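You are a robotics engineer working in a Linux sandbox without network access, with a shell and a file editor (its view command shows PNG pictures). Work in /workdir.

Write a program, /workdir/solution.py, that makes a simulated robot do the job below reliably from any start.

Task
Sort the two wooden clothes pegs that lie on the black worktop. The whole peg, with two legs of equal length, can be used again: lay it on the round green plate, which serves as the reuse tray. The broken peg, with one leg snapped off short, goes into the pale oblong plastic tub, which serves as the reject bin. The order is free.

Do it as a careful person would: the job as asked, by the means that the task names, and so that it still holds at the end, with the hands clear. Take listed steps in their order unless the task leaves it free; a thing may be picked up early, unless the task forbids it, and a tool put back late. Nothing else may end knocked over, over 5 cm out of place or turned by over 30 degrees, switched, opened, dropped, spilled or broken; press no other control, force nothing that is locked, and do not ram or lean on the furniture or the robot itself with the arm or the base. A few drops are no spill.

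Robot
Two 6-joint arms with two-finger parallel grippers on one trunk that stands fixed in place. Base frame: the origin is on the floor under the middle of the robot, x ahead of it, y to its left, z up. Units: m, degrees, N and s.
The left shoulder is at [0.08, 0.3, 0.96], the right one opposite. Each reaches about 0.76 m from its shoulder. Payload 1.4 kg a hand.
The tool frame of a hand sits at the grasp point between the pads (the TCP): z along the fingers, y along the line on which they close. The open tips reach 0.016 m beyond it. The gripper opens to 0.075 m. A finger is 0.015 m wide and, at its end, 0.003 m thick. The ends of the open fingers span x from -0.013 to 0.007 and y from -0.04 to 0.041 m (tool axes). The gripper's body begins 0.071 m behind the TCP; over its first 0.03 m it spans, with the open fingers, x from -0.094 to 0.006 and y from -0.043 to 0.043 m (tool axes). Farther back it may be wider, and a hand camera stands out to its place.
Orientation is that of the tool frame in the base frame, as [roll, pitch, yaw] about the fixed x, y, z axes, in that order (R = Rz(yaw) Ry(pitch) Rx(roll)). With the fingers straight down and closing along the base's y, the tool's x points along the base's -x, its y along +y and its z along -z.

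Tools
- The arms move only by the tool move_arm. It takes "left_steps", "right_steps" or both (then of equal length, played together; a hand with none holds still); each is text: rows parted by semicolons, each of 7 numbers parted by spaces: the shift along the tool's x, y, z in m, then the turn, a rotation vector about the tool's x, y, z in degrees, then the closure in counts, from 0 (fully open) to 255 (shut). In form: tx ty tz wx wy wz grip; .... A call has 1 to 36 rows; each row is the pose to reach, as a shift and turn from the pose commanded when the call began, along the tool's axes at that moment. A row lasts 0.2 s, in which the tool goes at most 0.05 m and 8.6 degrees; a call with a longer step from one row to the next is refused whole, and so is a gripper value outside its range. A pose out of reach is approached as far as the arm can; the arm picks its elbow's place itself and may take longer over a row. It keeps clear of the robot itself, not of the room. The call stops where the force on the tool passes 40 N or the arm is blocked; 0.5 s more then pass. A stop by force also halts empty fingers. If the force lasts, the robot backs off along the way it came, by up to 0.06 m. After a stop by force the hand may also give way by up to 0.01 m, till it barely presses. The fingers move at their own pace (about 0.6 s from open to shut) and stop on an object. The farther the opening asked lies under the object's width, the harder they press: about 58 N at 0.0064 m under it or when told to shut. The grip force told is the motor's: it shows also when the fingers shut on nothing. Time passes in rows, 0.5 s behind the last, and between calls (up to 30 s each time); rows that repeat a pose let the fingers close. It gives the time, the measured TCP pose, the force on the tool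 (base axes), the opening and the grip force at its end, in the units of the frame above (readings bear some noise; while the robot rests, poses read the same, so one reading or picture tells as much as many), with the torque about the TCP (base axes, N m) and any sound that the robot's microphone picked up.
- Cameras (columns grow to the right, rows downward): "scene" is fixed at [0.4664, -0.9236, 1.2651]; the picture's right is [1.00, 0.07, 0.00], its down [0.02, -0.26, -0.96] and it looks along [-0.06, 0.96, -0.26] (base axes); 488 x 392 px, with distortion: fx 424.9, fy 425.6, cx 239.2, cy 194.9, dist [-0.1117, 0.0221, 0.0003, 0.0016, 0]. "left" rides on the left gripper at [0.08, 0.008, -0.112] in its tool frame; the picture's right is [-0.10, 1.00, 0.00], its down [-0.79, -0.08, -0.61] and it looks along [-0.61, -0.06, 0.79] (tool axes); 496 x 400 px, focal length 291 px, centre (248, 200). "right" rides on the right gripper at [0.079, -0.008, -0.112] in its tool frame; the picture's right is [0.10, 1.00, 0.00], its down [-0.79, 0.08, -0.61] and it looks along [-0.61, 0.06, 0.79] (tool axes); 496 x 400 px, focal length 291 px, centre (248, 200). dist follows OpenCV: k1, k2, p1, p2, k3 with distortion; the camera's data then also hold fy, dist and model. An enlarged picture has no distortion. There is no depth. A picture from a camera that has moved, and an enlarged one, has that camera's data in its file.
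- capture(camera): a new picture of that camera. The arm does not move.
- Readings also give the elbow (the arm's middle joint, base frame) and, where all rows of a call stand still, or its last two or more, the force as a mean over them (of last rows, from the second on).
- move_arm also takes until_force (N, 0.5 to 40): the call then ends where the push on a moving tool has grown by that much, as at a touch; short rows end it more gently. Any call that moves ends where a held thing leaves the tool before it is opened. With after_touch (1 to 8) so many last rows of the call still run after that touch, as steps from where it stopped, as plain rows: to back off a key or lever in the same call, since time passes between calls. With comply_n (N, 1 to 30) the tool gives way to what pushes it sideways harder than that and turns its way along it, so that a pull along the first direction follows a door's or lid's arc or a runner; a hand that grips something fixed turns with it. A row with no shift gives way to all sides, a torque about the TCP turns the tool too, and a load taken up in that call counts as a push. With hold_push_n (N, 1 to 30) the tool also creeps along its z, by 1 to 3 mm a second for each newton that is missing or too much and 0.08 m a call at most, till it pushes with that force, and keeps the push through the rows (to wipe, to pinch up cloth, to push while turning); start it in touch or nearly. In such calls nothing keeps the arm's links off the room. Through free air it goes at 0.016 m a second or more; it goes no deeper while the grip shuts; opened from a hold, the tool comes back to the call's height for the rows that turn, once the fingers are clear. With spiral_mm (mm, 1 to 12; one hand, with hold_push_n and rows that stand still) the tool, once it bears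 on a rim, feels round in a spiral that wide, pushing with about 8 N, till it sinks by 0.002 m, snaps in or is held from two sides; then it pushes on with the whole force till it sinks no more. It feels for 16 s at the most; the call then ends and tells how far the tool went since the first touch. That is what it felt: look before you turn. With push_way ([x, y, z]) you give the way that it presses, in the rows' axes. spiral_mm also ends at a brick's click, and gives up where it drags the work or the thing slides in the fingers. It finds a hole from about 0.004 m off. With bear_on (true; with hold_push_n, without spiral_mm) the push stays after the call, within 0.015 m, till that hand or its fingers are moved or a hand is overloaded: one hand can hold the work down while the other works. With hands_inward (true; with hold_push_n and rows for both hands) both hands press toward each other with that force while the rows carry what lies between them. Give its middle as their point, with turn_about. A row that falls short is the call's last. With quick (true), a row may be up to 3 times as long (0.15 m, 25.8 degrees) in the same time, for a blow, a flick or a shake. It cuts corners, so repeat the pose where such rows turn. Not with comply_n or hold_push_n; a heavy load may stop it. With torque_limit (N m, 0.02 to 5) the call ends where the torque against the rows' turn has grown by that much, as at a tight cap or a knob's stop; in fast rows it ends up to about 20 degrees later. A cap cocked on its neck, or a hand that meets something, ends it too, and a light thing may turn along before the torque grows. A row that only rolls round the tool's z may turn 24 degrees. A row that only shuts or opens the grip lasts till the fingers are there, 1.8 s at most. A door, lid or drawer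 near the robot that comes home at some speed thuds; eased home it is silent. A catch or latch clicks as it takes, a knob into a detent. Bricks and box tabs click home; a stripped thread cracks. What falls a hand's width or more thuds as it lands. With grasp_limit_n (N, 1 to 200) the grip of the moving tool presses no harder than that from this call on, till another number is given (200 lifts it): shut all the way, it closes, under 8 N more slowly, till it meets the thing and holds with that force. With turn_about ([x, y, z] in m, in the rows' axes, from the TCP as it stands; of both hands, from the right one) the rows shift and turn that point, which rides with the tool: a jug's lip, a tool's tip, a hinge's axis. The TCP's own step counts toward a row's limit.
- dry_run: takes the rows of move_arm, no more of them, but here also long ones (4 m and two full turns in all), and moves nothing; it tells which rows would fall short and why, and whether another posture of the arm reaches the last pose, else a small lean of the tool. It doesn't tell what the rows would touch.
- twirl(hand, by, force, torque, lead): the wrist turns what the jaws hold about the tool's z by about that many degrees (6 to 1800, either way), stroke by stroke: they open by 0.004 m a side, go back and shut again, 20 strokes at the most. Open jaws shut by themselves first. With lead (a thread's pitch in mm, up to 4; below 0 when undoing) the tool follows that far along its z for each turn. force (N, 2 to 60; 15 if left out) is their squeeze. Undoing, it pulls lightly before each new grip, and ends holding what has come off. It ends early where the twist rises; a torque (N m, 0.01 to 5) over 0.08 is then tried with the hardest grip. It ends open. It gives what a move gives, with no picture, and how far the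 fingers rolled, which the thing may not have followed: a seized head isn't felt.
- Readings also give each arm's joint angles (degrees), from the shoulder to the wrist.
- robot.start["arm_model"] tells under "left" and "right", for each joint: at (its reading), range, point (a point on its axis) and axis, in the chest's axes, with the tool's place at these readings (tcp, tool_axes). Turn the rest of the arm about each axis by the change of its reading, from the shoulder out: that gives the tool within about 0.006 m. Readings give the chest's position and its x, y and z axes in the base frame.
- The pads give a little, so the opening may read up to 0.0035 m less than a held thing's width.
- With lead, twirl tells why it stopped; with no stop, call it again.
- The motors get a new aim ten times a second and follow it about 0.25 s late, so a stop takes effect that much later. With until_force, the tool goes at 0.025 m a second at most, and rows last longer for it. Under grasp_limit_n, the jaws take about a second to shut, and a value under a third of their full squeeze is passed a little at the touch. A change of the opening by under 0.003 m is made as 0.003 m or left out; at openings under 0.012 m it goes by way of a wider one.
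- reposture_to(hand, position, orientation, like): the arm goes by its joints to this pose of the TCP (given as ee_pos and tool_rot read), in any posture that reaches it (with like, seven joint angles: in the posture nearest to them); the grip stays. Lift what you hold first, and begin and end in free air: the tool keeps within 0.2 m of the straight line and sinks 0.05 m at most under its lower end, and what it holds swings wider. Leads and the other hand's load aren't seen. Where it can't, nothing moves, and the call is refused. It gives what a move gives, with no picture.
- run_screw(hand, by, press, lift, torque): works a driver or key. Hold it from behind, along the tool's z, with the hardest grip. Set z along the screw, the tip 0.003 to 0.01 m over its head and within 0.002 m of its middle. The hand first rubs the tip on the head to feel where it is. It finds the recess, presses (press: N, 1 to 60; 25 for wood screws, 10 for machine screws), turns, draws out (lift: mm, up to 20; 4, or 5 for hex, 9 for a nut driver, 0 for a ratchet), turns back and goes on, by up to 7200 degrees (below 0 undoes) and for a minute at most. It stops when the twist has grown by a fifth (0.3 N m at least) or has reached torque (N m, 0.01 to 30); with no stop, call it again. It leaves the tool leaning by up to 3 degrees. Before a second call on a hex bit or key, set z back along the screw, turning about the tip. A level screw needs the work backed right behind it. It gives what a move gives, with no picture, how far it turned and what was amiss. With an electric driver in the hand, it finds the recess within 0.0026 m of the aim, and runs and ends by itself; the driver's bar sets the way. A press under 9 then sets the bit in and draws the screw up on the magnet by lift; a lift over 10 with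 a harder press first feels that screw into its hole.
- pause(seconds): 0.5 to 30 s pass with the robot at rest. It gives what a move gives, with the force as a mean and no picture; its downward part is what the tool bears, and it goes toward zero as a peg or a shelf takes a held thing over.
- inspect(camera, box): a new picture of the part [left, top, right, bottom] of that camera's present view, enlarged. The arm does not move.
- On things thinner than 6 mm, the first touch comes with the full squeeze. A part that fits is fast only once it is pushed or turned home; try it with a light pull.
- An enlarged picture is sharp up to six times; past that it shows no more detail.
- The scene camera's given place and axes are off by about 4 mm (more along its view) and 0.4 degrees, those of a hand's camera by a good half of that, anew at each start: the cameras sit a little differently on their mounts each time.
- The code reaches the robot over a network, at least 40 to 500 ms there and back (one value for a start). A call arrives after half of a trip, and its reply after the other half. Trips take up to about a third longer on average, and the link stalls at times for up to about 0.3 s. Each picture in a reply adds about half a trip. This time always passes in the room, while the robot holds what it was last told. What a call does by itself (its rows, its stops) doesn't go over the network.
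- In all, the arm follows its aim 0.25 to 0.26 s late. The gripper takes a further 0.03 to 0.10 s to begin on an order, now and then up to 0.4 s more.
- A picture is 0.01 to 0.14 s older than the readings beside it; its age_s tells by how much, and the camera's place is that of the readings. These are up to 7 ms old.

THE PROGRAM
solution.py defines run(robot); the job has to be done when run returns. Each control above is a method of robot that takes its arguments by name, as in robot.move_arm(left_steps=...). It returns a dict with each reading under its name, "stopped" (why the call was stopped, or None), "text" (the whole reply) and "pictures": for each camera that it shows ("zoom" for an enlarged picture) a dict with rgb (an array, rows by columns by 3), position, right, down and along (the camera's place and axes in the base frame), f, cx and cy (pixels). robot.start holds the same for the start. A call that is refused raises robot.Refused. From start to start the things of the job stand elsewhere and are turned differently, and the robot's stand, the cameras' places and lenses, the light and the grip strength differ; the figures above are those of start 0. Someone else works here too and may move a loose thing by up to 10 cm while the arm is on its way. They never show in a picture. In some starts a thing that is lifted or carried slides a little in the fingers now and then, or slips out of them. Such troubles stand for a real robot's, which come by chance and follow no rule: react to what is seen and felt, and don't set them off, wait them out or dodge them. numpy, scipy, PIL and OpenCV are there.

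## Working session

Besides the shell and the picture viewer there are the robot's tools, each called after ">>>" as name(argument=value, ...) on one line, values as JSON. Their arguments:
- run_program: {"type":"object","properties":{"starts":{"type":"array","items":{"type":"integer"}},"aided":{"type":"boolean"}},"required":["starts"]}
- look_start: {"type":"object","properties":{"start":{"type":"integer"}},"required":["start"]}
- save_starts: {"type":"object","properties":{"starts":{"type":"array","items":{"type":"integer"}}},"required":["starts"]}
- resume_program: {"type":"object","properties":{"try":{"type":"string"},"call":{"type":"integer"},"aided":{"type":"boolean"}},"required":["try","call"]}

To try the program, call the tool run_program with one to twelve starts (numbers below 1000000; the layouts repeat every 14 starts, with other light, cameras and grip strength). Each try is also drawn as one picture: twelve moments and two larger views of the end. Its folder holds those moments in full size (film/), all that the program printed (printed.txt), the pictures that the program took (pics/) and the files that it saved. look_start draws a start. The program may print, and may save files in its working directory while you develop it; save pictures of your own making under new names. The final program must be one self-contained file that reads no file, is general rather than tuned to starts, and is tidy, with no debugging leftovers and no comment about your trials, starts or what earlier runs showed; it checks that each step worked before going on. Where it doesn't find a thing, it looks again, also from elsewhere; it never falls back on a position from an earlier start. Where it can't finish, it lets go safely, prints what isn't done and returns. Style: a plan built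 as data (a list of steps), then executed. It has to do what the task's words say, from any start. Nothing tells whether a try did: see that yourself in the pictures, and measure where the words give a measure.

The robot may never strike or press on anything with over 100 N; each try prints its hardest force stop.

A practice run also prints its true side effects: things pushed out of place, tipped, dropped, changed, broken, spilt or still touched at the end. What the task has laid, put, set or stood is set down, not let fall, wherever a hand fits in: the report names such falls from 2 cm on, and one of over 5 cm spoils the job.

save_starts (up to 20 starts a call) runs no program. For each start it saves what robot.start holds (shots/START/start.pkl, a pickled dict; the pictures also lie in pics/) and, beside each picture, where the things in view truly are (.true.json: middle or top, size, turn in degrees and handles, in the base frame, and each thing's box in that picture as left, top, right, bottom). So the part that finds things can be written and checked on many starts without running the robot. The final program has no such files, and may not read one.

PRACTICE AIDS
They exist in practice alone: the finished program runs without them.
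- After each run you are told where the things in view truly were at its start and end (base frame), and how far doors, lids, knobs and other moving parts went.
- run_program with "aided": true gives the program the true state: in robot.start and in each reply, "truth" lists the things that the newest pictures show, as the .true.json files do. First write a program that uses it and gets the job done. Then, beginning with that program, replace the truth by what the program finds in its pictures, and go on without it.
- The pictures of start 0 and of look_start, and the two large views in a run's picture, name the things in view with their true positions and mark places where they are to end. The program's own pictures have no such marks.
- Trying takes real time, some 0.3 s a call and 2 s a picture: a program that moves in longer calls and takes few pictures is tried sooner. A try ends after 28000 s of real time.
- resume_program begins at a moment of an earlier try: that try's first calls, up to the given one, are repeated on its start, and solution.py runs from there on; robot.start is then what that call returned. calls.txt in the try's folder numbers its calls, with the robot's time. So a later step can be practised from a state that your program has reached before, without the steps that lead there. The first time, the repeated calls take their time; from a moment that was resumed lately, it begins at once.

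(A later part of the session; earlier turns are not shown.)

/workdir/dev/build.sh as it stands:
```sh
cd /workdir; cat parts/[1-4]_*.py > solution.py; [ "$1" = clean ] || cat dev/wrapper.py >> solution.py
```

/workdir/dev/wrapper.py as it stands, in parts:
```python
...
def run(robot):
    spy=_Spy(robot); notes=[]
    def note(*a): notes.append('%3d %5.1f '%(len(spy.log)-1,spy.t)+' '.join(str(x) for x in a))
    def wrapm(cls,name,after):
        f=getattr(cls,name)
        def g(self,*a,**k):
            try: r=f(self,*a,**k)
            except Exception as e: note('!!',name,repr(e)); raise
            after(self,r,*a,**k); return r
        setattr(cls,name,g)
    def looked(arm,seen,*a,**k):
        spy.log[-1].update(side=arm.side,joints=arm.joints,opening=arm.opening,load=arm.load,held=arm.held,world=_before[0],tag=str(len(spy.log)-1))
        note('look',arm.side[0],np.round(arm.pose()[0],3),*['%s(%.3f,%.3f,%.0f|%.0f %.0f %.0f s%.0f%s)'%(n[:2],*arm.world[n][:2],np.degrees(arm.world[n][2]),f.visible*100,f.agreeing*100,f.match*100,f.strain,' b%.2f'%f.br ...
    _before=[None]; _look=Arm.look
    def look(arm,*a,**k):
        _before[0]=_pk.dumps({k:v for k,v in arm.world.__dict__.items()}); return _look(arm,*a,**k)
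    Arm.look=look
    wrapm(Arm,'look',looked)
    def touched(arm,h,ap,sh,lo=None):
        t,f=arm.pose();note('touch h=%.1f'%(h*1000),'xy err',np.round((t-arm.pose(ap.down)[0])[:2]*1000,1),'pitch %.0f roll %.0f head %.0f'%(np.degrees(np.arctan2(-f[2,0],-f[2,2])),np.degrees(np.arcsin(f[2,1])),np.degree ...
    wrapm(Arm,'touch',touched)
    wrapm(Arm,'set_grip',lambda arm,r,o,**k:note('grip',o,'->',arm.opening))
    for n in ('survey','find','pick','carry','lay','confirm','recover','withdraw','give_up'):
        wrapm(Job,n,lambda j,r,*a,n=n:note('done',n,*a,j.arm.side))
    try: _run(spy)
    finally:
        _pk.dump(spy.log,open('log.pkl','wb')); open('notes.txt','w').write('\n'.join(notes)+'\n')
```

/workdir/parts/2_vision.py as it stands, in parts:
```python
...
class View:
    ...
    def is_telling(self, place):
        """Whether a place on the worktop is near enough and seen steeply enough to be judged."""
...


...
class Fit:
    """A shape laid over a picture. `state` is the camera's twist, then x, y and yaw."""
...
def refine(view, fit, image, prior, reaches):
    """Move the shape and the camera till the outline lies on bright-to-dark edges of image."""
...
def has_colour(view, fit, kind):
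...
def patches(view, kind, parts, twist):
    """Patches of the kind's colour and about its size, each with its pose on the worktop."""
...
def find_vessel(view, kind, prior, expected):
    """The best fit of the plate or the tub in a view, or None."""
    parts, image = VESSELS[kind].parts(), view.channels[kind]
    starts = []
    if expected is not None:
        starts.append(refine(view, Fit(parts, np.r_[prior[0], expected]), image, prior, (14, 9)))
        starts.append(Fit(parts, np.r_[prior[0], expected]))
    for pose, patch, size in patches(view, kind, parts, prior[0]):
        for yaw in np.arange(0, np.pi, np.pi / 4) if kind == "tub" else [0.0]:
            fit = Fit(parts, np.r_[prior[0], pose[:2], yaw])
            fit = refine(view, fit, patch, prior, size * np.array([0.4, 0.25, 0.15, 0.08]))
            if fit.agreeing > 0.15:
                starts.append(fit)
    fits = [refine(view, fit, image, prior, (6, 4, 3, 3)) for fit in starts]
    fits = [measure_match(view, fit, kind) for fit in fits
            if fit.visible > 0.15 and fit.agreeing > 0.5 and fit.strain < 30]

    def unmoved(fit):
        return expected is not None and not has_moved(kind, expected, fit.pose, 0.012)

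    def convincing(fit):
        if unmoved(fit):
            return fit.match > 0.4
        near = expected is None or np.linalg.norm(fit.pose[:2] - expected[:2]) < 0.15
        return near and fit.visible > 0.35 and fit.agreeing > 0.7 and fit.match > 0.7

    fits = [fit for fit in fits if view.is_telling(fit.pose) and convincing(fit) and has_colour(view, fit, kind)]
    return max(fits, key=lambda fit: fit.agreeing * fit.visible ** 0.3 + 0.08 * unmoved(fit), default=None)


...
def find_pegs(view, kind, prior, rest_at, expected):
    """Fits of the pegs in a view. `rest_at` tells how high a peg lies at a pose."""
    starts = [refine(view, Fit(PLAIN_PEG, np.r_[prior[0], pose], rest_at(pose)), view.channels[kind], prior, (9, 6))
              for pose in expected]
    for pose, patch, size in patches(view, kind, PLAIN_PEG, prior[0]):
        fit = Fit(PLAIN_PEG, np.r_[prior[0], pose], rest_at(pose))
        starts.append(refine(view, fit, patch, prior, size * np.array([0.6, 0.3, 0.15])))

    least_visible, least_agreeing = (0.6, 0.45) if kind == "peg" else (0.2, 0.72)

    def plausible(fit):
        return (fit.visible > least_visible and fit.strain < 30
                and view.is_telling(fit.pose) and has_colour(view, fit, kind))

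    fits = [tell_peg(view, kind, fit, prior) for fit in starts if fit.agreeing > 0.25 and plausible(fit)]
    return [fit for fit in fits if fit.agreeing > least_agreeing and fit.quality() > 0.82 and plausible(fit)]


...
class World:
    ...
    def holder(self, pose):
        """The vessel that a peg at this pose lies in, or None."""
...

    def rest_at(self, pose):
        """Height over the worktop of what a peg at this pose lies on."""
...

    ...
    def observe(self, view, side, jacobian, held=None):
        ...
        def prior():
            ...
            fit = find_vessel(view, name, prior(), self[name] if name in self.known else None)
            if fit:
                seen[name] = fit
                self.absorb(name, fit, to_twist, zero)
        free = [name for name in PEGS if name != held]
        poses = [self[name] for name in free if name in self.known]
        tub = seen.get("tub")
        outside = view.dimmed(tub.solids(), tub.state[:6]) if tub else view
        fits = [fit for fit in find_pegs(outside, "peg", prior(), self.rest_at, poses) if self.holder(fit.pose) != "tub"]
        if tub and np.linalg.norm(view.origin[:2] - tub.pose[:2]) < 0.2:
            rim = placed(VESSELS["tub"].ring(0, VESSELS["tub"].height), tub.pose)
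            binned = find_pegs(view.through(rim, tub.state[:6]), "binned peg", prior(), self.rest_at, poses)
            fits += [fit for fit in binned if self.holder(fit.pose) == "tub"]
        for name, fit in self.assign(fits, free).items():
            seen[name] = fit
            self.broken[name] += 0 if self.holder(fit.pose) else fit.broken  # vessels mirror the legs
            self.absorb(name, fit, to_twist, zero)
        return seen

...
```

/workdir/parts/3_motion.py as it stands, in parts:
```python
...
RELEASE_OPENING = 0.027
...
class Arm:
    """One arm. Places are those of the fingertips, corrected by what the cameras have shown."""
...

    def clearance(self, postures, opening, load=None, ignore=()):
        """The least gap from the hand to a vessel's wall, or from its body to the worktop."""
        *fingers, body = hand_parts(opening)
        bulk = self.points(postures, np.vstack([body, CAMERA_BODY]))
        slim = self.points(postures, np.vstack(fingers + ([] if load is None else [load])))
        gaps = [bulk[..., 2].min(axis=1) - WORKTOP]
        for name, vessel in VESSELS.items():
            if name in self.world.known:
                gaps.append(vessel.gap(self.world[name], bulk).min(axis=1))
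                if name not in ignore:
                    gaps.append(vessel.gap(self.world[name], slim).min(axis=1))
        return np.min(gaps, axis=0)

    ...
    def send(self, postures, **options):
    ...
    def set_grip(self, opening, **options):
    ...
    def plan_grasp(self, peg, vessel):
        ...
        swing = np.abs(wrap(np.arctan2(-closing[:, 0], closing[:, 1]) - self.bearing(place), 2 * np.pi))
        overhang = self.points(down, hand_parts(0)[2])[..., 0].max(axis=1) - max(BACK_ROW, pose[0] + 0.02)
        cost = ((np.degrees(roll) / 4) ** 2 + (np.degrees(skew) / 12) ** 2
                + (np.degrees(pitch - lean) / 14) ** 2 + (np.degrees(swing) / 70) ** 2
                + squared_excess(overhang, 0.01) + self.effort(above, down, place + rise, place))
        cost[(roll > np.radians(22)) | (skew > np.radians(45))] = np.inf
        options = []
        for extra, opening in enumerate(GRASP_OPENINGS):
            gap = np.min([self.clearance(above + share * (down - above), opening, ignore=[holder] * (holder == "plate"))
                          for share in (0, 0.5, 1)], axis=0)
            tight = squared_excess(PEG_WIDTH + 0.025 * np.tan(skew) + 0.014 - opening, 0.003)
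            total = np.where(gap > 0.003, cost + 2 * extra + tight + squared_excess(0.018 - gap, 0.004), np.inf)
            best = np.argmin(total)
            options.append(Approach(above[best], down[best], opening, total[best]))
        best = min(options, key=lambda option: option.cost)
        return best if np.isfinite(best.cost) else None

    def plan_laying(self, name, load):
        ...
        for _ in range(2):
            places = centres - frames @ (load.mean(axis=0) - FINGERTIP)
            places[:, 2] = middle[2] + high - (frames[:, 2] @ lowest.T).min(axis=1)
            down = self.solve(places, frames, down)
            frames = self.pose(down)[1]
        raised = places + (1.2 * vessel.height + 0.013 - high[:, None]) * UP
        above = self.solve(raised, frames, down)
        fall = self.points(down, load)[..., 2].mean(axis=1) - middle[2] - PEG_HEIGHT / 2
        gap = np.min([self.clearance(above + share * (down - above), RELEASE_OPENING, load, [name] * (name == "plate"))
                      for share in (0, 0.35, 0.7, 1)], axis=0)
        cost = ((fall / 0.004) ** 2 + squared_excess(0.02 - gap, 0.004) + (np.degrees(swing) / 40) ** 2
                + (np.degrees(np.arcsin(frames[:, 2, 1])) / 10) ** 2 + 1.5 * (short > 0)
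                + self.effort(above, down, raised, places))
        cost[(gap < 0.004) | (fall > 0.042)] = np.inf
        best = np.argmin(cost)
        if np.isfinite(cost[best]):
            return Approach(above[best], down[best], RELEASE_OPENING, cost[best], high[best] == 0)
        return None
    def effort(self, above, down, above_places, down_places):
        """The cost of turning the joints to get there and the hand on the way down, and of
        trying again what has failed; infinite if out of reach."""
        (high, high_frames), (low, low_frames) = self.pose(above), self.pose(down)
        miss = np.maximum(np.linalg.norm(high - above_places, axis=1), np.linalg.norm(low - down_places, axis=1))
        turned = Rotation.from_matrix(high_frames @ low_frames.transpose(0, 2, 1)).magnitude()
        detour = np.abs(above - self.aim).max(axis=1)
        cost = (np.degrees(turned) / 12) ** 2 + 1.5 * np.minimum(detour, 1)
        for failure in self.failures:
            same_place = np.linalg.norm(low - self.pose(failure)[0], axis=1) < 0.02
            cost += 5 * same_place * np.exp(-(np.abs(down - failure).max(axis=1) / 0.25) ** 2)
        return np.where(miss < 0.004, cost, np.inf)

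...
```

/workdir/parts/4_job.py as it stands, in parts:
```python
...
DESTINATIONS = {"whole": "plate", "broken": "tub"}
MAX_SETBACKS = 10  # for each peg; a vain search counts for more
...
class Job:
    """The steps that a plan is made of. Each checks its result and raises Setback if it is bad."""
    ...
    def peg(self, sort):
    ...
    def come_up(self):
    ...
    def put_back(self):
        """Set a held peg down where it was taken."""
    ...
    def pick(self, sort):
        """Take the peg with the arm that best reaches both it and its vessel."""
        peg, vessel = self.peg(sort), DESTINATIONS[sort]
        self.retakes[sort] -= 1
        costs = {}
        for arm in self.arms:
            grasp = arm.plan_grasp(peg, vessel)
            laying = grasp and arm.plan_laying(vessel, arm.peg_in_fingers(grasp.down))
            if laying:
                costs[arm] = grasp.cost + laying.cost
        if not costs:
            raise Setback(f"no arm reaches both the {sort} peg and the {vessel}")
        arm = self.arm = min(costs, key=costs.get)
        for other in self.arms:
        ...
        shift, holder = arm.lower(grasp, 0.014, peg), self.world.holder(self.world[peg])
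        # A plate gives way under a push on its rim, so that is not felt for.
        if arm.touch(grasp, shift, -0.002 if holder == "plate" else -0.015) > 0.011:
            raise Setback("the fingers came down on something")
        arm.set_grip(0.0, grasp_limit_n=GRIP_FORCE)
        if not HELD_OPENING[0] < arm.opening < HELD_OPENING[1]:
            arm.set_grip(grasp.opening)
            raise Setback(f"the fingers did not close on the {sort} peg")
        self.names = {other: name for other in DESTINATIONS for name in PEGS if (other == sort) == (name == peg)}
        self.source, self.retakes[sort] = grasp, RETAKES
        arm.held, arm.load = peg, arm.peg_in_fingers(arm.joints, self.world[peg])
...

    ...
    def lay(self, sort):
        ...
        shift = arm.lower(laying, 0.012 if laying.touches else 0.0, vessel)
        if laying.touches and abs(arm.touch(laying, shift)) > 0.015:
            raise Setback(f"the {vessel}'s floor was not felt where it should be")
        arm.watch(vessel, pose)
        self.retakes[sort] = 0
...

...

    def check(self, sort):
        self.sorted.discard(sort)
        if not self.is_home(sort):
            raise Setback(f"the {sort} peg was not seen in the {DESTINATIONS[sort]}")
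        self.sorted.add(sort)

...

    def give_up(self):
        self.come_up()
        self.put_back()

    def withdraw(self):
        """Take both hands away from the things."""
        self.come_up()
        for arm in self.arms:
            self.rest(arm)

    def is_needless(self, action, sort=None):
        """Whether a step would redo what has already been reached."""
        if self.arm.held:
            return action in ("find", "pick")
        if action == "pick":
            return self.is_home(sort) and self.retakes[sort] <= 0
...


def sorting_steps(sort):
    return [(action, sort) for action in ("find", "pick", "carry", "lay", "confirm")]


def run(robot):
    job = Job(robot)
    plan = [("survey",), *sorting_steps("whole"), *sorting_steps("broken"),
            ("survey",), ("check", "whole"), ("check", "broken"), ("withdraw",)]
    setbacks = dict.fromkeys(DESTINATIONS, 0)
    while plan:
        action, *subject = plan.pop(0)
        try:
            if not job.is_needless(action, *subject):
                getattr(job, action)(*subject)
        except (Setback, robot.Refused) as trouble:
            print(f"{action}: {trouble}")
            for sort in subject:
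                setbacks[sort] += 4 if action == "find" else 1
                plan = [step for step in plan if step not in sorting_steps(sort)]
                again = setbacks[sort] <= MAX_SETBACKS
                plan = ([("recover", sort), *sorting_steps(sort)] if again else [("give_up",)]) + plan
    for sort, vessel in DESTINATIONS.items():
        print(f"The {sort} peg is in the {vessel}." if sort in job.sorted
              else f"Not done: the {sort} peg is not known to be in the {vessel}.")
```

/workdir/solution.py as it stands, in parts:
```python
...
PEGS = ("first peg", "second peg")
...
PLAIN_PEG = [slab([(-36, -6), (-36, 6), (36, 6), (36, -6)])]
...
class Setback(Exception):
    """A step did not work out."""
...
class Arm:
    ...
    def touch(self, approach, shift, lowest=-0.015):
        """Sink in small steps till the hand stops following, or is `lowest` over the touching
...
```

>>> run_program(starts=[32,33,34,35,36,37,38,39,40,41], aided=true)

```text
start 32: the program ran to its end; ended at 121 s after 76 calls; force stops 0; side effects: none; picture: runs/016_start32/film.png
truly, at the start (base frame, m): wooden clothes peg middle [0.411, 0.047, 0.914], turned 100.0 degrees; side plate top [0.529, -0.115, 0.915], turned 87.0 degrees; broken clothes peg middle [0.538, -0.446, 0.915], turned -154.0 degrees; empty food tub middle [0.432, -0.311, 0.94], turned -25.0 degrees; double oven main temperature dial middle [0.35, 0.475, 0.798], turned to 0.0 degrees (shut 0.0, open 260.0); double oven main function dial middle [0.35, 0.575, 0.798], turned to 0.0 degrees (shut 0.0, open 180.0)
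truly, at the end (base frame, m): wooden clothes peg middle [0.536, -0.111, 0.919], turned 22.0 degrees; side plate top [0.529, -0.115, 0.915], turned 87.0 degrees; broken clothes peg middle [0.434, -0.313, 0.919], turned 159.0 degrees; empty food tub middle [0.432, -0.317, 0.94], turned -25.0 degrees; hob front left knob middle [0.46, 0.4, 0.93], turned to 0.0 degrees (shut 0.0, open 160.0); hob back left knob middle [0.577, 0.4, 0.93], turned to 0.0 degrees (shut 0.0, open 160.0); side plate middle [0.529, -0.115, 0.921], turned 87.0 degrees
truly, parts that move: double oven main temperature dial turns from 0 (shut) to 260 (open) degrees: 0 at the start, 0 to 0 on the way, 0 at the end; double oven main function dial turns from 0 (shut) to 180 (open) degrees: 0 at the start, 0 to 0 on the way, 0 at the end; hob front left knob turns from 0 (shut) to 160 (open) degrees: 0 at the start, 0 to 0 on the way, 0 at the end; hob back left knob turns from 0 (shut) to 160 (open) degrees: 0 at the start, 0 to 0 on the way, 0 at the end; pan top drawer slides from 0 (shut) to 445 (open) mm: 0 at the start, 0 to 0 on the way, 0 at the end; hob back right knob turns from 0 (shut) to 160 (open) degrees: 0 at the start, 0 to 0 on the way, 0 at the end; kettle lid turns from 0 (shut) to 82 (open) degrees: -0 at the start, -0 to -0 on the way, -0 at the end; kettle switch turns from 0 (shut) to 14 (open) degrees: 0 at the start, 0 to 0 on the way, 0 at the end
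The whole peg is in the plate.
The broken peg is in the tub.

start 33: the program ran to its end; ended at 136 s after 74 calls; force stops 0; side effects: none; picture: runs/016_start33/film.png
truly, at the start (base frame, m): wooden clothes peg middle [0.377, 0.17, 0.914], turned 19.0 degrees; side plate top [0.52, 0.038, 0.915], turned -90.0 degrees; broken clothes peg middle [0.42, -0.249, 0.915], turned 96.0 degrees; empty food tub middle [0.522, -0.292, 0.94], turned 91.0 degrees; hob front left knob middle [0.46, 0.55, 0.93], turned to 0.0 degrees (shut 0.0, open 160.0); side plate middle [0.52, 0.038, 0.921], turned -90.0 degrees; hob back left knob middle [0.577, 0.55, 0.93], turned to 0.0 degrees (shut 0.0, open 160.0); wooden canister lid middle [0.7, 0.154, 1.034], turned -90.0 degrees; orange canister middle [0.7, 0.154, 0.971], turned -76.0 degrees
truly, at the end (base frame, m): wooden clothes peg middle [0.523, 0.041, 0.919], turned -30.0 degrees; side plate top [0.52, 0.038, 0.915], turned -90.0 degrees; broken clothes peg middle [0.522, -0.293, 0.919], turned -148.0 degrees; empty food tub middle [0.522, -0.292, 0.94], turned 91.0 degrees; hob front left knob middle [0.46, 0.55, 0.93], turned to 0.0 degrees (shut 0.0, open 160.0); side plate middle [0.52, 0.038, 0.921], turned -90.0 degrees
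truly, parts that move: hob front left knob turns from 0 (shut) to 160 (open) degrees: 0 at the start, 0 to 0 on the way, 0 at the end; hob back left knob turns from 0 (shut) to 160 (open) degrees: 0 at the start, 0 to 0 on the way, 0 at the end; pan top drawer slides from 0 (shut) to 445 (open) mm: 0 at the start, 0 to 0 on the way, 0 at the end; kettle lid turns from 0 (shut) to 82 (open) degrees: -0 at the start, -0 to -0 on the way, -0 at the end; kettle switch turns from 0 (shut) to 14 (open) degrees: 0 at the start, 0 to 0 on the way, 0 at the end
The whole peg is in the plate.
The broken peg is in the tub.

start 34: the program ran to its end; ended at 135 s after 75 calls; force stops 0; side effects: none; picture: runs/016_start34/film.png
truly, at the start (base frame, m): wooden clothes peg middle [0.374, 0.197, 0.914], turned -90.0 degrees; side plate top [0.465, 0.022, 0.915], turned 80.0 degrees; broken clothes peg middle [0.391, -0.249, 0.915], turned 101.0 degrees; empty food tub middle [0.516, -0.285, 0.94], turned 93.0 degrees; hob front left knob middle [0.46, 0.35, 0.93], turned to 0.0 degrees (shut 0.0, open 160.0); double oven main temperature dial middle [0.35, 0.425, 0.798], turned to 0.0 degrees (shut 0.0, open 260.0); hob back left knob middle [0.577, 0.35, 0.93], turned to 0.0 degrees (shut 0.0, open 160.0); double oven main function dial middle [0.35, 0.525, 0.798], turned to 0.0 degrees (shut 0.0, open 180.0); side plate middle [0.465, 0.022, 0.921], turned 80.0 degrees; wooden canister lid middle [0.7, 0.206, 1.034], turned -90.0 degrees; orange canister middle [0.7, 0.206, 0.971], turned -76.0 degrees; wooden canister lid middle [0.7, 0.107, 1.034], turned -90.0 degrees; orange canister middle [0.7, 0.107, 0.971], turned -76.0 degrees
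truly, at the end (base frame, m): wooden clothes peg middle [0.464, 0.022, 0.919], turned -35.0 degrees; side plate top [0.465, 0.022, 0.915], turned 80.0 degrees; broken clothes peg middle [0.516, -0.285, 0.919], turned -138.0 degrees; empty food tub middle [0.516, -0.285, 0.94], turned 93.0 degrees; hob front left knob middle [0.46, 0.35, 0.93], turned to 0.0 degrees (shut 0.0, open 160.0); hob back left knob middle [0.577, 0.35, 0.93], turned to 0.0 degrees (shut 0.0, open 160.0); side plate middle [0.465, 0.022, 0.921], turned 80.0 degrees
truly, parts that move: hob front left knob turns from 0 (shut) to 160 (open) degrees: 0 at the start, 0 to 0 on the way, 0 at the end; double oven main temperature dial turns from 0 (shut) to 260 (open) degrees: 0 at the start, 0 to 0 on the way, 0 at the end; hob back left knob turns from 0 (shut) to 160 (open) degrees: 0 at the start, 0 to 0 on the way, 0 at the end; double oven main function dial turns from 0 (shut) to 180 (open) degrees: 0 at the start, 0 to 0 on the way, 0 at the end; hob back right knob turns from 0 (shut) to 160 (open) degrees: 0 at the start, 0 to 0 on the way, 0 at the end; pan top drawer slides from 0 (shut) to 445 (open) mm: 0 at the start, 0 to 0 on the way, 0 at the end; kettle lid turns from 0 (shut) to 82 (open) degrees: -0 at the start, -0 to -0 on the way, -0 at the end; kettle switch turns from 0 (shut) to 14 (open) degrees: 0 at the start, 0 to 0 on the way, 0 at the end
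The whole peg is in the plate.
The broken peg is in the tub.

start 35: the program ran to its end; ended at 153 s after 82 calls; force stops 0; side effects: none; picture: runs/016_start35/film.png
truly, at the start (base frame, m): wooden clothes peg middle [0.424, 0.221, 0.914], turned -171.0 degrees; side plate top [0.505, 0.088, 0.915], turned 173.0 degrees; broken clothes peg middle [0.355, -0.293, 0.915], turned -76.0 degrees; empty food tub middle [0.47, -0.139, 0.94], turned 84.0 degrees; hob front left knob middle [0.46, 0.4, 0.93], turned to 0.0 degrees (shut 0.0, open 160.0); double oven main temperature dial middle [0.35, 0.475, 0.798], turned to 0.0 degrees (shut 0.0, open 260.0); side plate middle [0.505, 0.088, 0.921], turned 173.0 degrees; double oven main function dial middle [0.35, 0.575, 0.798], turned to 0.0 degrees (shut 0.0, open 180.0); wooden canister lid middle [0.7, 0.262, 1.034], turned -90.0 degrees; orange canister middle [0.7, 0.262, 0.971], turned -76.0 degrees; wooden canister lid middle [0.7, 0.163, 1.034], turned -90.0 degrees; orange canister middle [0.7, 0.163, 0.971], turned -76.0 degrees
truly, at the end (base frame, m): wooden clothes peg middle [0.505, 0.087, 0.919], turned 154.0 degrees; side plate top [0.505, 0.088, 0.915], turned 173.0 degrees; broken clothes peg middle [0.468, -0.141, 0.919], turned 80.0 degrees; empty food tub middle [0.465, -0.138, 0.94], turned 84.0 degrees; hob front left knob middle [0.46, 0.4, 0.93], turned to 0.0 degrees (shut 0.0, open 160.0); hob back left knob middle [0.577, 0.4, 0.93], turned to 0.0 degrees (shut 0.0, open 160.0); side plate middle [0.505, 0.088, 0.921], turned 173.0 degrees
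truly, parts that move: hob front left knob turns from 0 (shut) to 160 (open) degrees: 0 at the start, 0 to 0 on the way, 0 at the end; double oven main temperature dial turns from 0 (shut) to 260 (open) degrees: 0 at the start, 0 to 0 on the way, 0 at the end; double oven main function dial turns from 0 (shut) to 180 (open) degrees: 0 at the start, 0 to 0 on the way, 0 at the end; hob back left knob turns from 0 (shut) to 160 (open) degrees: 0 at the start, 0 to 0 on the way, 0 at the end; hob back right knob turns from 0 (shut) to 160 (open) degrees: 0 at the start, 0 to 0 on the way, 0 at the end; pan top drawer slides from 0 (shut) to 445 (open) mm: 0 at the start, 0 to 0 on the way, 0 at the end; hob front right knob turns from 0 (shut) to 160 (open) degrees: 0 at the start, 0 to 0 on the way, 0 at the end
pick: the whole peg is not where it was seen
The whole peg is in the plate.
The broken peg is in the tub.

start 36: the program ran to its end; ended at 128 s after 75 calls; force stops 0; side effects: none; picture: runs/016_start36/film.png
truly, at the start (base frame, m): wooden clothes peg middle [0.535, 0.195, 0.914], turned 17.0 degrees; side plate top [0.472, -0.006, 0.915], turned -97.0 degrees; broken clothes peg middle [0.383, -0.21, 0.915], turned -128.0 degrees; empty food tub middle [0.517, -0.205, 0.94], turned 134.0 degrees; side plate middle [0.472, -0.006, 0.921], turned -97.0 degrees; wooden canister lid middle [0.7, 0.176, 1.034], turned -90.0 degrees; orange canister middle [0.7, 0.176, 0.971], turned -76.0 degrees; pan top drawer middle [0.569, 0.141, 0.744], slid to 0.0 (shut 0.0, open 0.445); steel frothing jug middle [0.636, -0.583, 0.993], turned -90.0 degrees; brew head seal middle [0.64, -0.603, 1.103], slid to 0.0 (shut 0.0, open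 0.012); brew head clamp lever middle [0.655, -0.513, 1.182], turned to 0.0 degrees (shut 0.0, open 80.0)
truly, at the end (base frame, m): wooden clothes peg middle [0.477, -0.012, 0.919], turned -36.0 degrees; side plate top [0.472, -0.006, 0.915], turned -97.0 degrees; broken clothes peg middle [0.513, -0.209, 0.919], turned 133.0 degrees; empty food tub middle [0.515, -0.207, 0.94], turned 134.0 degrees; espresso machine power button middle [0.576, -0.561, 1.162], slid to -0.0 (shut 0.0, open 0.003); side plate middle [0.472, -0.006, 0.921], turned -97.0 degrees; espresso machine single shot button middle [0.576, -0.603, 1.162], slid to -0.0 (shut 0.0, open 0.003)
truly, parts that move: pan top drawer slides from 0 (shut) to 445 (open) mm: 0 at the start, 0 to 0 on the way, 0 at the end; brew head seal slides from 0 (shut) to 12 (open) mm: 0 at the start, 0 to 0 on the way, 0 at the end; brew head clamp lever turns from 0 (shut) to 80 (open) degrees: 0 at the start, 0 to 0 on the way, 0 at the end; hob front left knob turns from 0 (shut) to 160 (open) degrees: 0 at the start, 0 to 0 on the way, 0 at the end; espresso machine power button slides from 0 (shut) to 3 (open) mm: -0 at the start, -0 to -0 on the way, -0 at the end; espresso machine single shot button slides from 0 (shut) to 3 (open) mm: -0 at the start, -0 to -0 on the way, -0 at the end; kettle lid turns from 0 (shut) to 82 (open) degrees: -0 at the start, -0 to -0 on the way, -0 at the end; kettle switch turns from 0 (shut) to 14 (open) degrees: 0 at the start, 0 to 0 on the way, 0 at the end
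The whole peg is in the plate.
The broken peg is in the tub.

start 37: the program ran to its end; ended at 136 s after 79 calls; force stops 0; side effects: none; picture: runs/016_start37/film.png
truly, at the start (base frame, m): wooden clothes peg middle [0.487, 0.142, 0.914], turned 72.0 degrees; side plate top [0.52, -0.044, 0.915], turned -90.0 degrees; broken clothes peg middle [0.401, -0.26, 0.915], turned -61.0 degrees; empty food tub middle [0.521, -0.272, 0.94], turned 175.0 degrees; hob front left knob middle [0.46, 0.55, 0.93], turned to 0.0 degrees (shut 0.0, open 160.0); hob back left knob middle [0.577, 0.55, 0.93], turned to 0.0 degrees (shut 0.0, open 160.0); side plate middle [0.52, -0.044, 0.921], turned -90.0 degrees
truly, at the end (base frame, m): wooden clothes peg middle [0.527, -0.038, 0.919], turned 29.0 degrees; side plate top [0.52, -0.044, 0.915], turned -90.0 degrees; broken clothes peg middle [0.526, -0.273, 0.919], turned -6.0 degrees; empty food tub middle [0.523, -0.275, 0.94], turned 175.0 degrees; hob front left knob middle [0.46, 0.55, 0.93], turned to 0.0 degrees (shut 0.0, open 160.0); side plate middle [0.52, -0.044, 0.921], turned -90.0 degrees
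truly, parts that move: hob front left knob turns from 0 (shut) to 160 (open) degrees: 0 at the start, 0 to 0 on the way, 0 at the end; hob back left knob turns from 0 (shut) to 160 (open) degrees: 0 at the start, 0 to 0 on the way, 0 at the end; pan top drawer slides from 0 (shut) to 445 (open) mm: 0 at the start, 0 to 0 on the way, 0 at the end; hob back right knob turns from 0 (shut) to 160 (open) degrees: 0 at the start, 0 to 0 on the way, 0 at the end; kettle switch turns from 0 (shut) to 14 (open) degrees: 0 at the start, 0 to 0 on the way, 0 at the end; kettle lid turns from 0 (shut) to 82 (open) degrees: -0 at the start, -0 to -0 on the way, -0 at the end
pick: the whole peg is not where it was seen
The whole peg is in the plate.
The broken peg is in the tub.

start 38: the program ran to its end; ended at 127 s after 75 calls; force stops 0; side effects: none; picture: runs/016_start38/film.png
truly, at the start (base frame, m): wooden clothes peg middle [0.508, 0.109, 0.914], turned 137.0 degrees; side plate top [0.504, -0.077, 0.915], turned -176.0 degrees; broken clothes peg middle [0.367, -0.223, 0.915], turned -53.0 degrees; empty food tub middle [0.509, -0.343, 0.94], turned -133.0 degrees; hob front left knob middle [0.46, 0.45, 0.93], turned to 0.0 degrees (shut 0.0, open 160.0); double oven main temperature dial middle [0.35, 0.525, 0.798], turned to 0.0 degrees (shut 0.0, open 260.0); wooden canister lid middle [0.7, 0.109, 1.035], turned -90.0 degrees; side plate middle [0.504, -0.077, 0.921], turned -176.0 degrees; orange canister middle [0.7, 0.109, 0.971], turned -76.0 degrees
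truly, at the end (base frame, m): wooden clothes peg middle [0.507, -0.082, 0.919], turned 140.0 degrees; side plate top [0.504, -0.077, 0.915], turned -176.0 degrees; broken clothes peg middle [0.504, -0.339, 0.919], turned 45.0 degrees; empty food tub middle [0.506, -0.339, 0.94], turned -133.0 degrees; hob front left knob middle [0.46, 0.45, 0.93], turned to 0.0 degrees (shut 0.0, open 160.0); side plate middle [0.504, -0.077, 0.921], turned -176.0 degrees; hob back left knob middle [0.577, 0.45, 0.93], turned to 0.0 degrees (shut 0.0, open 160.0)
truly, parts that move: hob front left knob turns from 0 (shut) to 160 (open) degrees: 0 at the start, 0 to 0 on the way, 0 at the end; double oven main temperature dial turns from 0 (shut) to 260 (open) degrees: 0 at the start, 0 to 0 on the way, 0 at the end; hob back left knob turns from 0 (shut) to 160 (open) degrees: 0 at the start, 0 to 0 on the way, 0 at the end; pan top drawer slides from 0 (shut) to 445 (open) mm: 0 at the start, 0 to 0 on the way, 0 at the end; hob back right knob turns from 0 (shut) to 160 (open) degrees: 0 at the start, 0 to 0 on the way, 0 at the end; kettle lid turns from 0 (shut) to 82 (open) degrees: -0 at the start, -0 to -0 on the way, -0 at the end; kettle switch turns from 0 (shut) to 14 (open) degrees: 0 at the start, 0 to 0 on the way, 0 at the end; brew head clamp lever turns from 0 (shut) to 80 (open) degrees: 0 at the start, 0 to 0 on the way, 0 at the end
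The whole peg is in the plate.
The broken peg is in the tub.

start 39: the program ran to its end; ended at 146 s after 81 calls; force stops 0; side effects: none; picture: runs/016_start39/film.png
truly, at the start (base frame, m): wooden clothes peg middle [0.472, 0.159, 0.914], turned -122.0 degrees; side plate top [0.514, 0.003, 0.915], turned -92.0 degrees; broken clothes peg middle [0.418, -0.225, 0.915], turned 175.0 degrees; empty food tub middle [0.611, -0.226, 0.94], turned -84.0 degrees; hob front left knob middle [0.46, 0.5, 0.93], turned to 0.0 degrees (shut 0.0, open 160.0); double oven main temperature dial middle [0.35, 0.575, 0.798], turned to 0.0 degrees (shut 0.0, open 260.0); side plate middle [0.514, 0.003, 0.921], turned -92.0 degrees; wooden canister lid middle [0.738, 0.216, 1.034], turned -90.0 degrees; orange canister middle [0.738, 0.216, 0.971], turned -76.0 degrees
truly, at the end (base frame, m): wooden clothes peg middle [0.513, 0.005, 0.919], turned 146.0 degrees; side plate top [0.514, 0.003, 0.915], turned -92.0 degrees; broken clothes peg middle [0.606, -0.228, 0.919], turned -173.0 degrees; empty food tub middle [0.611, -0.226, 0.94], turned -84.0 degrees; hob front left knob middle [0.46, 0.5, 0.93], turned to 0.0 degrees (shut 0.0, open 160.0); hob back left knob middle [0.577, 0.5, 0.93], turned to 0.0 degrees (shut 0.0, open 160.0)
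truly, parts that move: hob front left knob turns from 0 (shut) to 160 (open) degrees: 0 at the start, 0 to 0 on the way, 0 at the end; double oven main temperature dial turns from 0 (shut) to 260 (open) degrees: 0 at the start, 0 to 0 on the way, 0 at the end; hob back left knob turns from 0 (shut) to 160 (open) degrees: 0 at the start, 0 to 0 on the way, 0 at the end; pan top drawer slides from 0 (shut) to 445 (open) mm: 0 at the start, 0 to 0 on the way, 0 at the end; hob back right knob turns from 0 (shut) to 160 (open) degrees: 0 at the start, 0 to 0 on the way, 0 at the end; hob front right knob turns from 0 (shut) to 160 (open) degrees: 0 at the start, 0 to 0 on the way, 0 at the end; pan middle drawer slides from 0 (shut) to 445 (open) mm: 0 at the start, 0 to 0 on the way, 0 at the end; kettle lid turns from 0 (shut) to 82 (open) degrees: -0 at the start, -0 to -0 on the way, -0 at the end
pick: the whole peg is not where it was seen
The whole peg is in the plate.
The broken peg is in the tub.

start 40: the program ran to its end; ended at 127 s after 74 calls; force stops 0; side effects: none; picture: runs/016_start40/film.png
truly, at the start (base frame, m): wooden clothes peg middle [0.362, 0.198, 0.914], turned 2.0 degrees; side plate top [0.499, 0.031, 0.915], turned 177.0 degrees; broken clothes peg middle [0.378, -0.205, 0.915], turned -16.0 degrees; empty food tub middle [0.526, -0.184, 0.94], turned -18.0 degrees; double oven main temperature dial middle [0.35, 0.425, 0.798], turned to 0.0 degrees (shut 0.0, open 260.0); double oven main function dial middle [0.35, 0.525, 0.798], turned to 0.0 degrees (shut 0.0, open 180.0); hob front left knob middle [0.46, 0.35, 0.93], turned to 0.0 degrees (shut 0.0, open 160.0); hob back left knob middle [0.577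, 0.35, 0.93], turned to 0.0 degrees (shut 0.0, open 160.0); double oven top function dial middle [0.35, 0.775, 0.798], turned to 0.0 degrees (shut 0.0, open 180.0)
truly, at the end (base frame, m): wooden clothes peg middle [0.502, 0.031, 0.919], turned -32.0 degrees; side plate top [0.499, 0.031, 0.915], turned 177.0 degrees; broken clothes peg middle [0.522, -0.183, 0.919], turned -16.0 degrees; empty food tub middle [0.526, -0.184, 0.94], turned -18.0 degrees; hob front left knob middle [0.46, 0.35, 0.93], turned to 0.0 degrees (shut 0.0, open 160.0); hob back left knob middle [0.577, 0.35, 0.93], turned to 0.0 degrees (shut 0.0, open 160.0); side plate middle [0.499, 0.031, 0.921], turned 177.0 degrees
truly, parts that move: double oven main temperature dial turns from 0 (shut) to 260 (open) degrees: 0 at the start, 0 to 0 on the way, 0 at the end; double oven main function dial turns from 0 (shut) to 180 (open) degrees: 0 at the start, 0 to 0 on the way, 0 at the end; hob front left knob turns from 0 (shut) to 160 (open) degrees: 0 at the start, 0 to 0 on the way, 0 at the end; hob back left knob turns from 0 (shut) to 160 (open) degrees: 0 at the start, 0 to 0 on the way, 0 at the end; double oven top function dial turns from 0 (shut) to 180 (open) degrees: 0 at the start, 0 to 0 on the way, 0 at the end; hob back right knob turns from 0 (shut) to 160 (open) degrees: 0 at the start, 0 to 0 on the way, 0 at the end; pan top drawer slides from 0 (shut) to 445 (open) mm: 0 at the start, 0 to 0 on the way, 0 at the end
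The whole peg is in the plate.
The broken peg is in the tub.

start 41: the program ran to its end; ended at 154 s after 77 calls; force stops 0; side effects: none; picture: runs/016_start41/film.png
truly, at the start (base frame, m): wooden clothes peg middle [0.401, 0.164, 0.914], turned -75.0 degrees; side plate top [0.574, 0.204, 0.915], turned -84.0 degrees; broken clothes peg middle [0.413, -0.082, 0.915], turned -103.0 degrees; empty food tub middle [0.547, -0.194, 0.94], turned 165.0 degrees; side plate middle [0.574, 0.204, 0.921], turned -84.0 degrees; hob front left knob middle [0.51, 0.6, 0.93], turned to 0.0 degrees (shut 0.0, open 160.0); pan top drawer middle [0.619, 0.091, 0.744], slid to 0.0 (shut 0.0, open 0.445); hob back left knob middle [0.627, 0.6, 0.93], turned to 0.0 degrees (shut 0.0, open 160.0)
truly, at the end (base frame, m): wooden clothes peg middle [0.576, 0.206, 0.919], turned -11.0 degrees; side plate top [0.574, 0.204, 0.915], turned -84.0 degrees; broken clothes peg middle [0.547, -0.194, 0.919], turned 162.0 degrees; empty food tub middle [0.547, -0.194, 0.94], turned 165.0 degrees; side plate middle [0.574, 0.204, 0.921], turned -84.0 degrees; hob front left knob middle [0.51, 0.6, 0.93], turned to 0.0 degrees (shut 0.0, open 160.0)
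truly, parts that move: hob front left knob turns from 0 (shut) to 160 (open) degrees: 0 at the start, 0 to 0 on the way, 0 at the end; pan top drawer slides from 0 (shut) to 445 (open) mm: 0 at the start, 0 to 0 on the way, 0 at the end; hob back left knob turns from 0 (shut) to 160 (open) degrees: 0 at the start, 0 to 0 on the way, 0 at the end; hob back right knob turns from 0 (shut) to 160 (open) degrees: 0 at the start, 0 to 0 on the way, 0 at the end; kettle lid turns from 0 (shut) to 82 (open) degrees: -0 at the start, -0 to -0 on the way, -0 at the end; kettle switch turns from 0 (shut) to 14 (open) degrees: 0 at the start, 0 to 0 on the way, 0 at the end
The whole peg is in the plate.
The broken peg is in the tub.
```

```bash
cd /workdir && export OMP_NUM_THREADS=1 OPENBLAS_NUM_THREADS=1 && cat dev/moves.py | head -20; python dev/moves.py $(cd runs; ls -d 016_*) 2>&1 | cut -c1-220 | head -40; grep -h "touch h" runs/016_*/notes.txt | awk '{print $4}' | tr '\n' ' '
```

```text
import sys,pickle,glob,numpy as np
N={'side plate':'plate','empty food tub':'tub','wooden clothes peg':'whole','broken clothes peg':'broken'}
for d in sorted(sum([glob.glob(f'/workdir/runs/{a}*/log.pkl') for a in sys.argv[1:]],[])):
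    L=pickle.load(open(d,'rb'));T={};held=set();out=[]
    for i,r in enumerate(L):
        if r.get('call')=='move_arm' and 'grasp_limit_n' in r['args']:
            s='left' if 'left_steps' in r['args'] else 'right';p=np.array(r[s+'_ee_pos'][:2])
            held.add(min([k for k in ('whole','broken') if k in T],key=lambda k:np.linalg.norm(T[k][:2]-p)))
        for t in r.get('truth',[]):
            if t['name'] in N and 'centre' in t:
                k=N[t['name']];n=np.r_[t['centre'],t['yaw']]
                if k in T and k not in held and np.linalg.norm(n[:2]-T[k][:2])>.008: out.append('%s@%d %s->%s d%.0f'%(k,i,T[k][[0,1,3]],n[[0,1,3]],1e3*np.linalg.norm(n[:2]-T[k][:2])))
                T[k]=n
    if out: print(d.split('/')[-2],*out,'| pl',T['plate'][:2],'tub',T['tub'][[0,1,3]])
016_start32 whole@9 [4.11e-01 4.70e-02 1.00e+02]->[5.04e-01 6.00e-02 1.15e+02] d94 | pl [ 0.529 -0.115] tub [  0.432  -0.317 -25.   ]
016_start35 whole@9 [   0.424    0.221 -171.   ]->[   0.48     0.236 -172.   ] d58 whole@10 [   0.48     0.236 -172.   ]->[   0.5      0.242 -171.   ] d21 whole@11 [   0.5      0.242 -171.   ]->[   0.519    0.247 -171.  
016_start37 whole@9 [ 0.487  0.142 72.   ]->[ 0.433  0.135 71.   ] d54 | pl [ 0.52  -0.044] tub [  0.523  -0.275 175.   ]
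016_start39 whole@9 [   0.472    0.159 -122.   ]->[   0.564    0.136 -118.   ] d95 | pl [0.514 0.003] tub [  0.611  -0.226 -84.   ]
h=4.0 h=2.3 h=2.1 h=-4.9 h=4.3 h=5.3 h=-0.1 h=-1.0 h=1.2 h=3.4 h=-3.1 h=-3.5 h=0.4 h=0.5 h=-3.0 h=-3.8 h=-1.8 h=0.9 h=4.2 h=1.7 h=2.1 h=0.7 h=5.2 h=-1.3 h=3.1 h=5.9 h=2.8 h=0.0 h=2.7 h=0.1 h=-0.4 h=-3.3 h=1.5 h=3.0 h=2.0 h=0.9 h=-1.5 h=-0.5 h=-0.0 h=-0.2 
```

View /workdir/runs/016_start35/film.png

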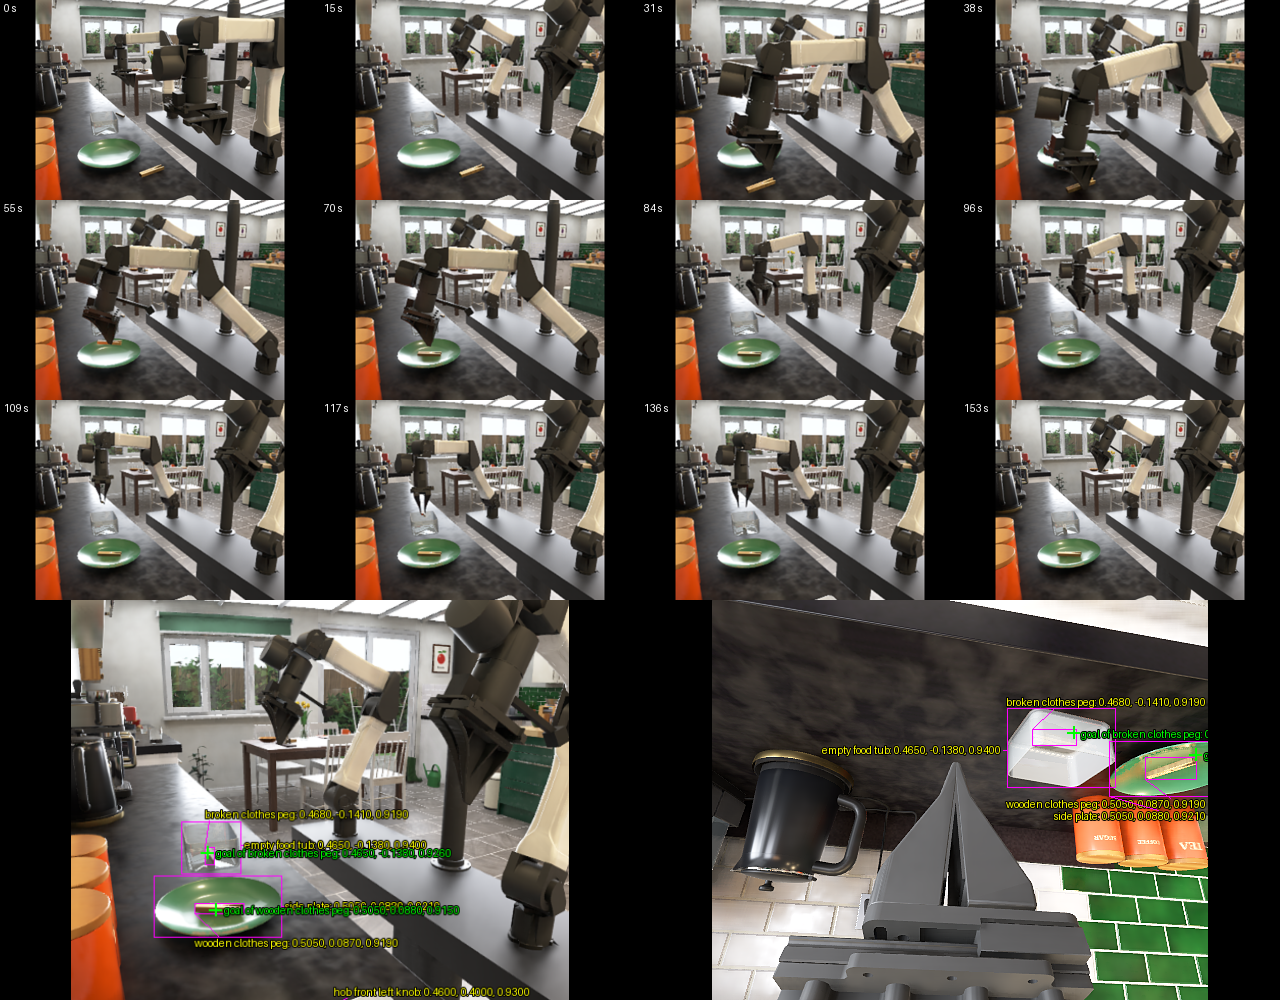

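```bash
cd /workdir && cp -r parts dev/parts_v5 && python - <<'E'
def sub(p,*pairs):
    s=open(p).read()
    for old,new in pairs:
        assert s.count(old)==1,(p,old,s.count(old))
        s=s.replace(old,new)
    open(p,'w').write(s)
s=open('parts/4_job.py').read()
tail=s[s.index('def sorting_steps(sort):'):]
sub('parts/4_job.py',
("""        peg, vessel = self.peg(sort), DESTINATIONS[sort]
        self.retakes[sort] -= 1
""","""        peg, vessel = self.peg(sort), DESTINATIONS[sort]
        self.put_back()
        self.retakes[sort] -= 1
"""),
("""        if laying.touches and abs(arm.touch(laying, shift)) > 0.015:
            raise Setback(f"the {vessel}'s floor was not felt where it should be")
""","""        # If the hand keeps stopping a little high, the peg has tilted in the fingers and is down.
        if laying.touches and arm.touch(laying, shift) > min(0.015 + 0.01 * len(arm.failures), 0.035):
            raise Setback(f"the {sort} peg stopped above the {vessel}'s floor")
"""),
("""    def give_up(self):
        self.come_up()
        self.put_back()

    def withdraw(self):
        \"\"\"Take both hands away from the things.\"\"\"
        self.come_up()
        for arm in self.arms:
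""","""    def withdraw(self):
        \"\"\"Set down what is still held, and take both hands away from the things.\"\"\"
        self.come_up()
        self.put_back()
        for arm in self.arms:
"""),
("""        if self.arm.held:
            return action in ("find", "pick")
""","""        if sort and self.arm.held == self.peg(sort):
            return action in ("find", "pick")
"""),
("""    def check(self, sort):
        self.sorted.discard(sort)
""","""    def check(self, sort):
        \"\"\"Whether the peg was last seen within where its vessel now stands.\"\"\"
        self.sorted.discard(sort)
"""),
(tail,'''def sorting_steps(sort):
    return [(action, sort) for action in ("find", "pick", "carry", "lay", "confirm")]


def build_plan():
    """The job as a list of steps: the name of a method of Job, and the peg that it is about."""
    return [("survey",),
            *sorting_steps("whole"),
            *sorting_steps("broken"),
            ("survey",),
            ("check", "whole"),
            ("check", "broken"),
            ("withdraw",)]


def execute(job, plan, troubles):
    """Run the steps. After a setback, that peg's steps begin anew, till its tries are used up."""
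    setbacks = dict.fromkeys(DESTINATIONS, 0)
    while plan:
        (action, *subject), *plan = plan
        try:
            if not job.is_needless(action, *subject):
                getattr(job, action)(*subject)
        except troubles as trouble:
            print(f"{action}: {trouble}")
            for sort in subject:
                setbacks[sort] += 4 if action == "find" else 1
                plan = [step for step in plan if step not in sorting_steps(sort)]
                again = setbacks[sort] <= MAX_SETBACKS
                plan = ([("recover", sort), *sorting_steps(sort)] if again else [("withdraw",)]) + plan


def run(robot):
    job = Job(robot)
    execute(job, build_plan(), (Setback, robot.Refused, np.linalg.LinAlgError))
    for sort, vessel in DESTINATIONS.items():
        print(f"{'Done' if sort in job.sorted else 'Not done'}: the {sort} peg to the {vessel}.")
'''))
sub('dev/wrapper.py',(",'withdraw','give_up')",",'withdraw')"))
E
sh dev/build.sh clean; awk 'length>112{print FILENAME":"FNR": "length}' parts/*.py; python -m pyflakes solution.py 2>&1 | head; python - <<'E'
import ast,re
src=open('/workdir/solution.py').read();t=ast.parse(src)
names=[n.name for n in ast.walk(t) if isinstance(n,(ast.FunctionDef,ast.ClassDef))]+[x.id for n in t.body if isinstance(n,ast.Assign) for tt in n.targets for x in ast.walk(tt) if isinstance(x,ast.Name)]
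print([n for n in set(names) if len(re.findall(r'\b'+n+r'\b',src))<2])
E
```

```text
parts/2_vision.py:295: 113
parts/2_vision.py:321: 116
parts/2_vision.py:412: 121
parts/3_motion.py:231: 120
parts/3_motion.py:260: 119
parts/3_motion.py:275: 113
parts/4_job.py:171: 113
python3.13: No module named pyflakes
['run', '__getitem__']
```

```bash
cd /workdir && python - <<'E'
def sub(p,*pairs):
    s=open(p).read()
    for old,new in pairs:
        assert s.count(old)==1,(p,old,s.count(old))
        s=s.replace(old,new)
    open(p,'w').write(s)
sub('parts/2_vision.py',
("""    fits = [fit for fit in fits if view.is_telling(fit.pose) and convincing(fit) and has_colour(view, fit, kind)]
""","""    fits = [fit for fit in fits
            if view.is_telling(fit.pose) and convincing(fit) and has_colour(view, fit, kind)]
"""),
("""    starts = [refine(view, Fit(PLAIN_PEG, np.r_[prior[0], pose], rest_at(pose)), view.channels[kind], prior, (9, 6))
              for pose in expected]
    for pose, patch, size in patches(view, kind, PLAIN_PEG, prior[0]):
        fit = Fit(PLAIN_PEG, np.r_[prior[0], pose], rest_at(pose))
        starts.append(refine(view, fit, patch, prior, size * np.array([0.6, 0.3, 0.15])))

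""","""    def rough_fit(pose, image, reaches):
        return refine(view, Fit(PLAIN_PEG, np.r_[prior[0], pose], rest_at(pose)), image, prior, reaches)

    guesses = [rough_fit(pose, view.channels[kind], (9, 6)) for pose in expected]
    guesses += [rough_fit(pose, patch, size * np.array([0.6, 0.3, 0.15]))
                for pose, patch, size in patches(view, kind, PLAIN_PEG, prior[0])]
"""),
("for fit in starts if fit.agreeing > 0.25","for fit in guesses if fit.agreeing > 0.25"),
("""    starts = []
    if expected is not None:
        starts.append(refine(view, Fit(parts, np.r_[prior[0], expected]), image, prior, (14, 9)))
        starts.append(Fit(parts, np.r_[prior[0], expected]))
""","""    guesses = []
    if expected is not None:
        as_before = Fit(parts, np.r_[prior[0], expected])
        guesses += [refine(view, as_before, image, prior, (14, 9)), as_before]
"""),
("                starts.append(fit)\n","                guesses.append(fit)\n"),
("(6, 4, 3, 3)) for fit in starts]","(6, 4, 3, 3)) for fit in guesses]"),
("""        fits = [fit for fit in find_pegs(outside, "peg", prior(), self.rest_at, poses) if self.holder(fit.pose) != "tub"]
""","""        fits = [fit for fit in find_pegs(outside, "peg", prior(), self.rest_at, poses)
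                if self.holder(fit.pose) != "tub"]
"""))
sub('parts/3_motion.py',
("""            gap = np.min([self.clearance(above + share * (down - above), opening, ignore=[holder] * (holder == "plate"))
                          for share in (0, 0.5, 1)], axis=0)
""","""            gap = np.min([self.clearance(above + share * (down - above), opening, None, holder == "plate")
                          for share in (0, 0.5, 1)], axis=0)
"""),
("""        gap = np.min([self.clearance(above + share * (down - above), RELEASE_OPENING, load, [name] * (name == "plate"))
""","""        gap = np.min([self.clearance(above + share * (down - above), RELEASE_OPENING, load, name == "plate")
"""),
("""    def clearance(self, postures, opening, load=None, ignore=()):
        \"\"\"The least gap from the hand to a vessel's wall, or from its body to the worktop.\"\"\"
""","""    def clearance(self, postures, opening, load=None, onto_plate=False):
        \"\"\"The least gap from the hand to a vessel's wall, or from its body to the worktop.\"\"\"
"""),
("                if name not in ignore:\n","                if not (onto_plate and name == \"plate\"):\n"),
("""        miss = np.maximum(np.linalg.norm(high - above_places, axis=1), np.linalg.norm(low - down_places, axis=1))
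""","""        miss = np.linalg.norm([high - above_places, low - down_places], axis=2).max(axis=0)
"""))
sub('parts/4_job.py',
("""        self.names = {other: name for other in DESTINATIONS for name in PEGS if (other == sort) == (name == peg)}
""","""        self.names = {each: name for each in DESTINATIONS for name in PEGS if (each == sort) == (name == peg)}
"""))
E
cat > dev/stage_tub.py <<'E'


# ===== practice only: let the broken peg fall into the tub once, to exercise the recovery =====
_lower=Arm.lower; _st={}
def _drop_lower(self,approach,height,watched=None):
    if watched=='tub' and not _st:
        _st['done']=1; keep=self.held; self.held=None
        self.set_grip(0.03); self.grip=0.0; self.held=keep
        print('STAGED DROP at',np.round(self.pose()[0],3))
        self.send(np.tile(self.aim,(4,1)))
    return _lower(self,approach,height,watched)
Arm.lower=_drop_lower
E
sh dev/build.sh && cat dev/stage_tub.py >> solution.py && python -c "import ast;ast.parse(open('solution.py').read())"; grep -n "ignore" parts/*.py
```

```text
(no output)
```

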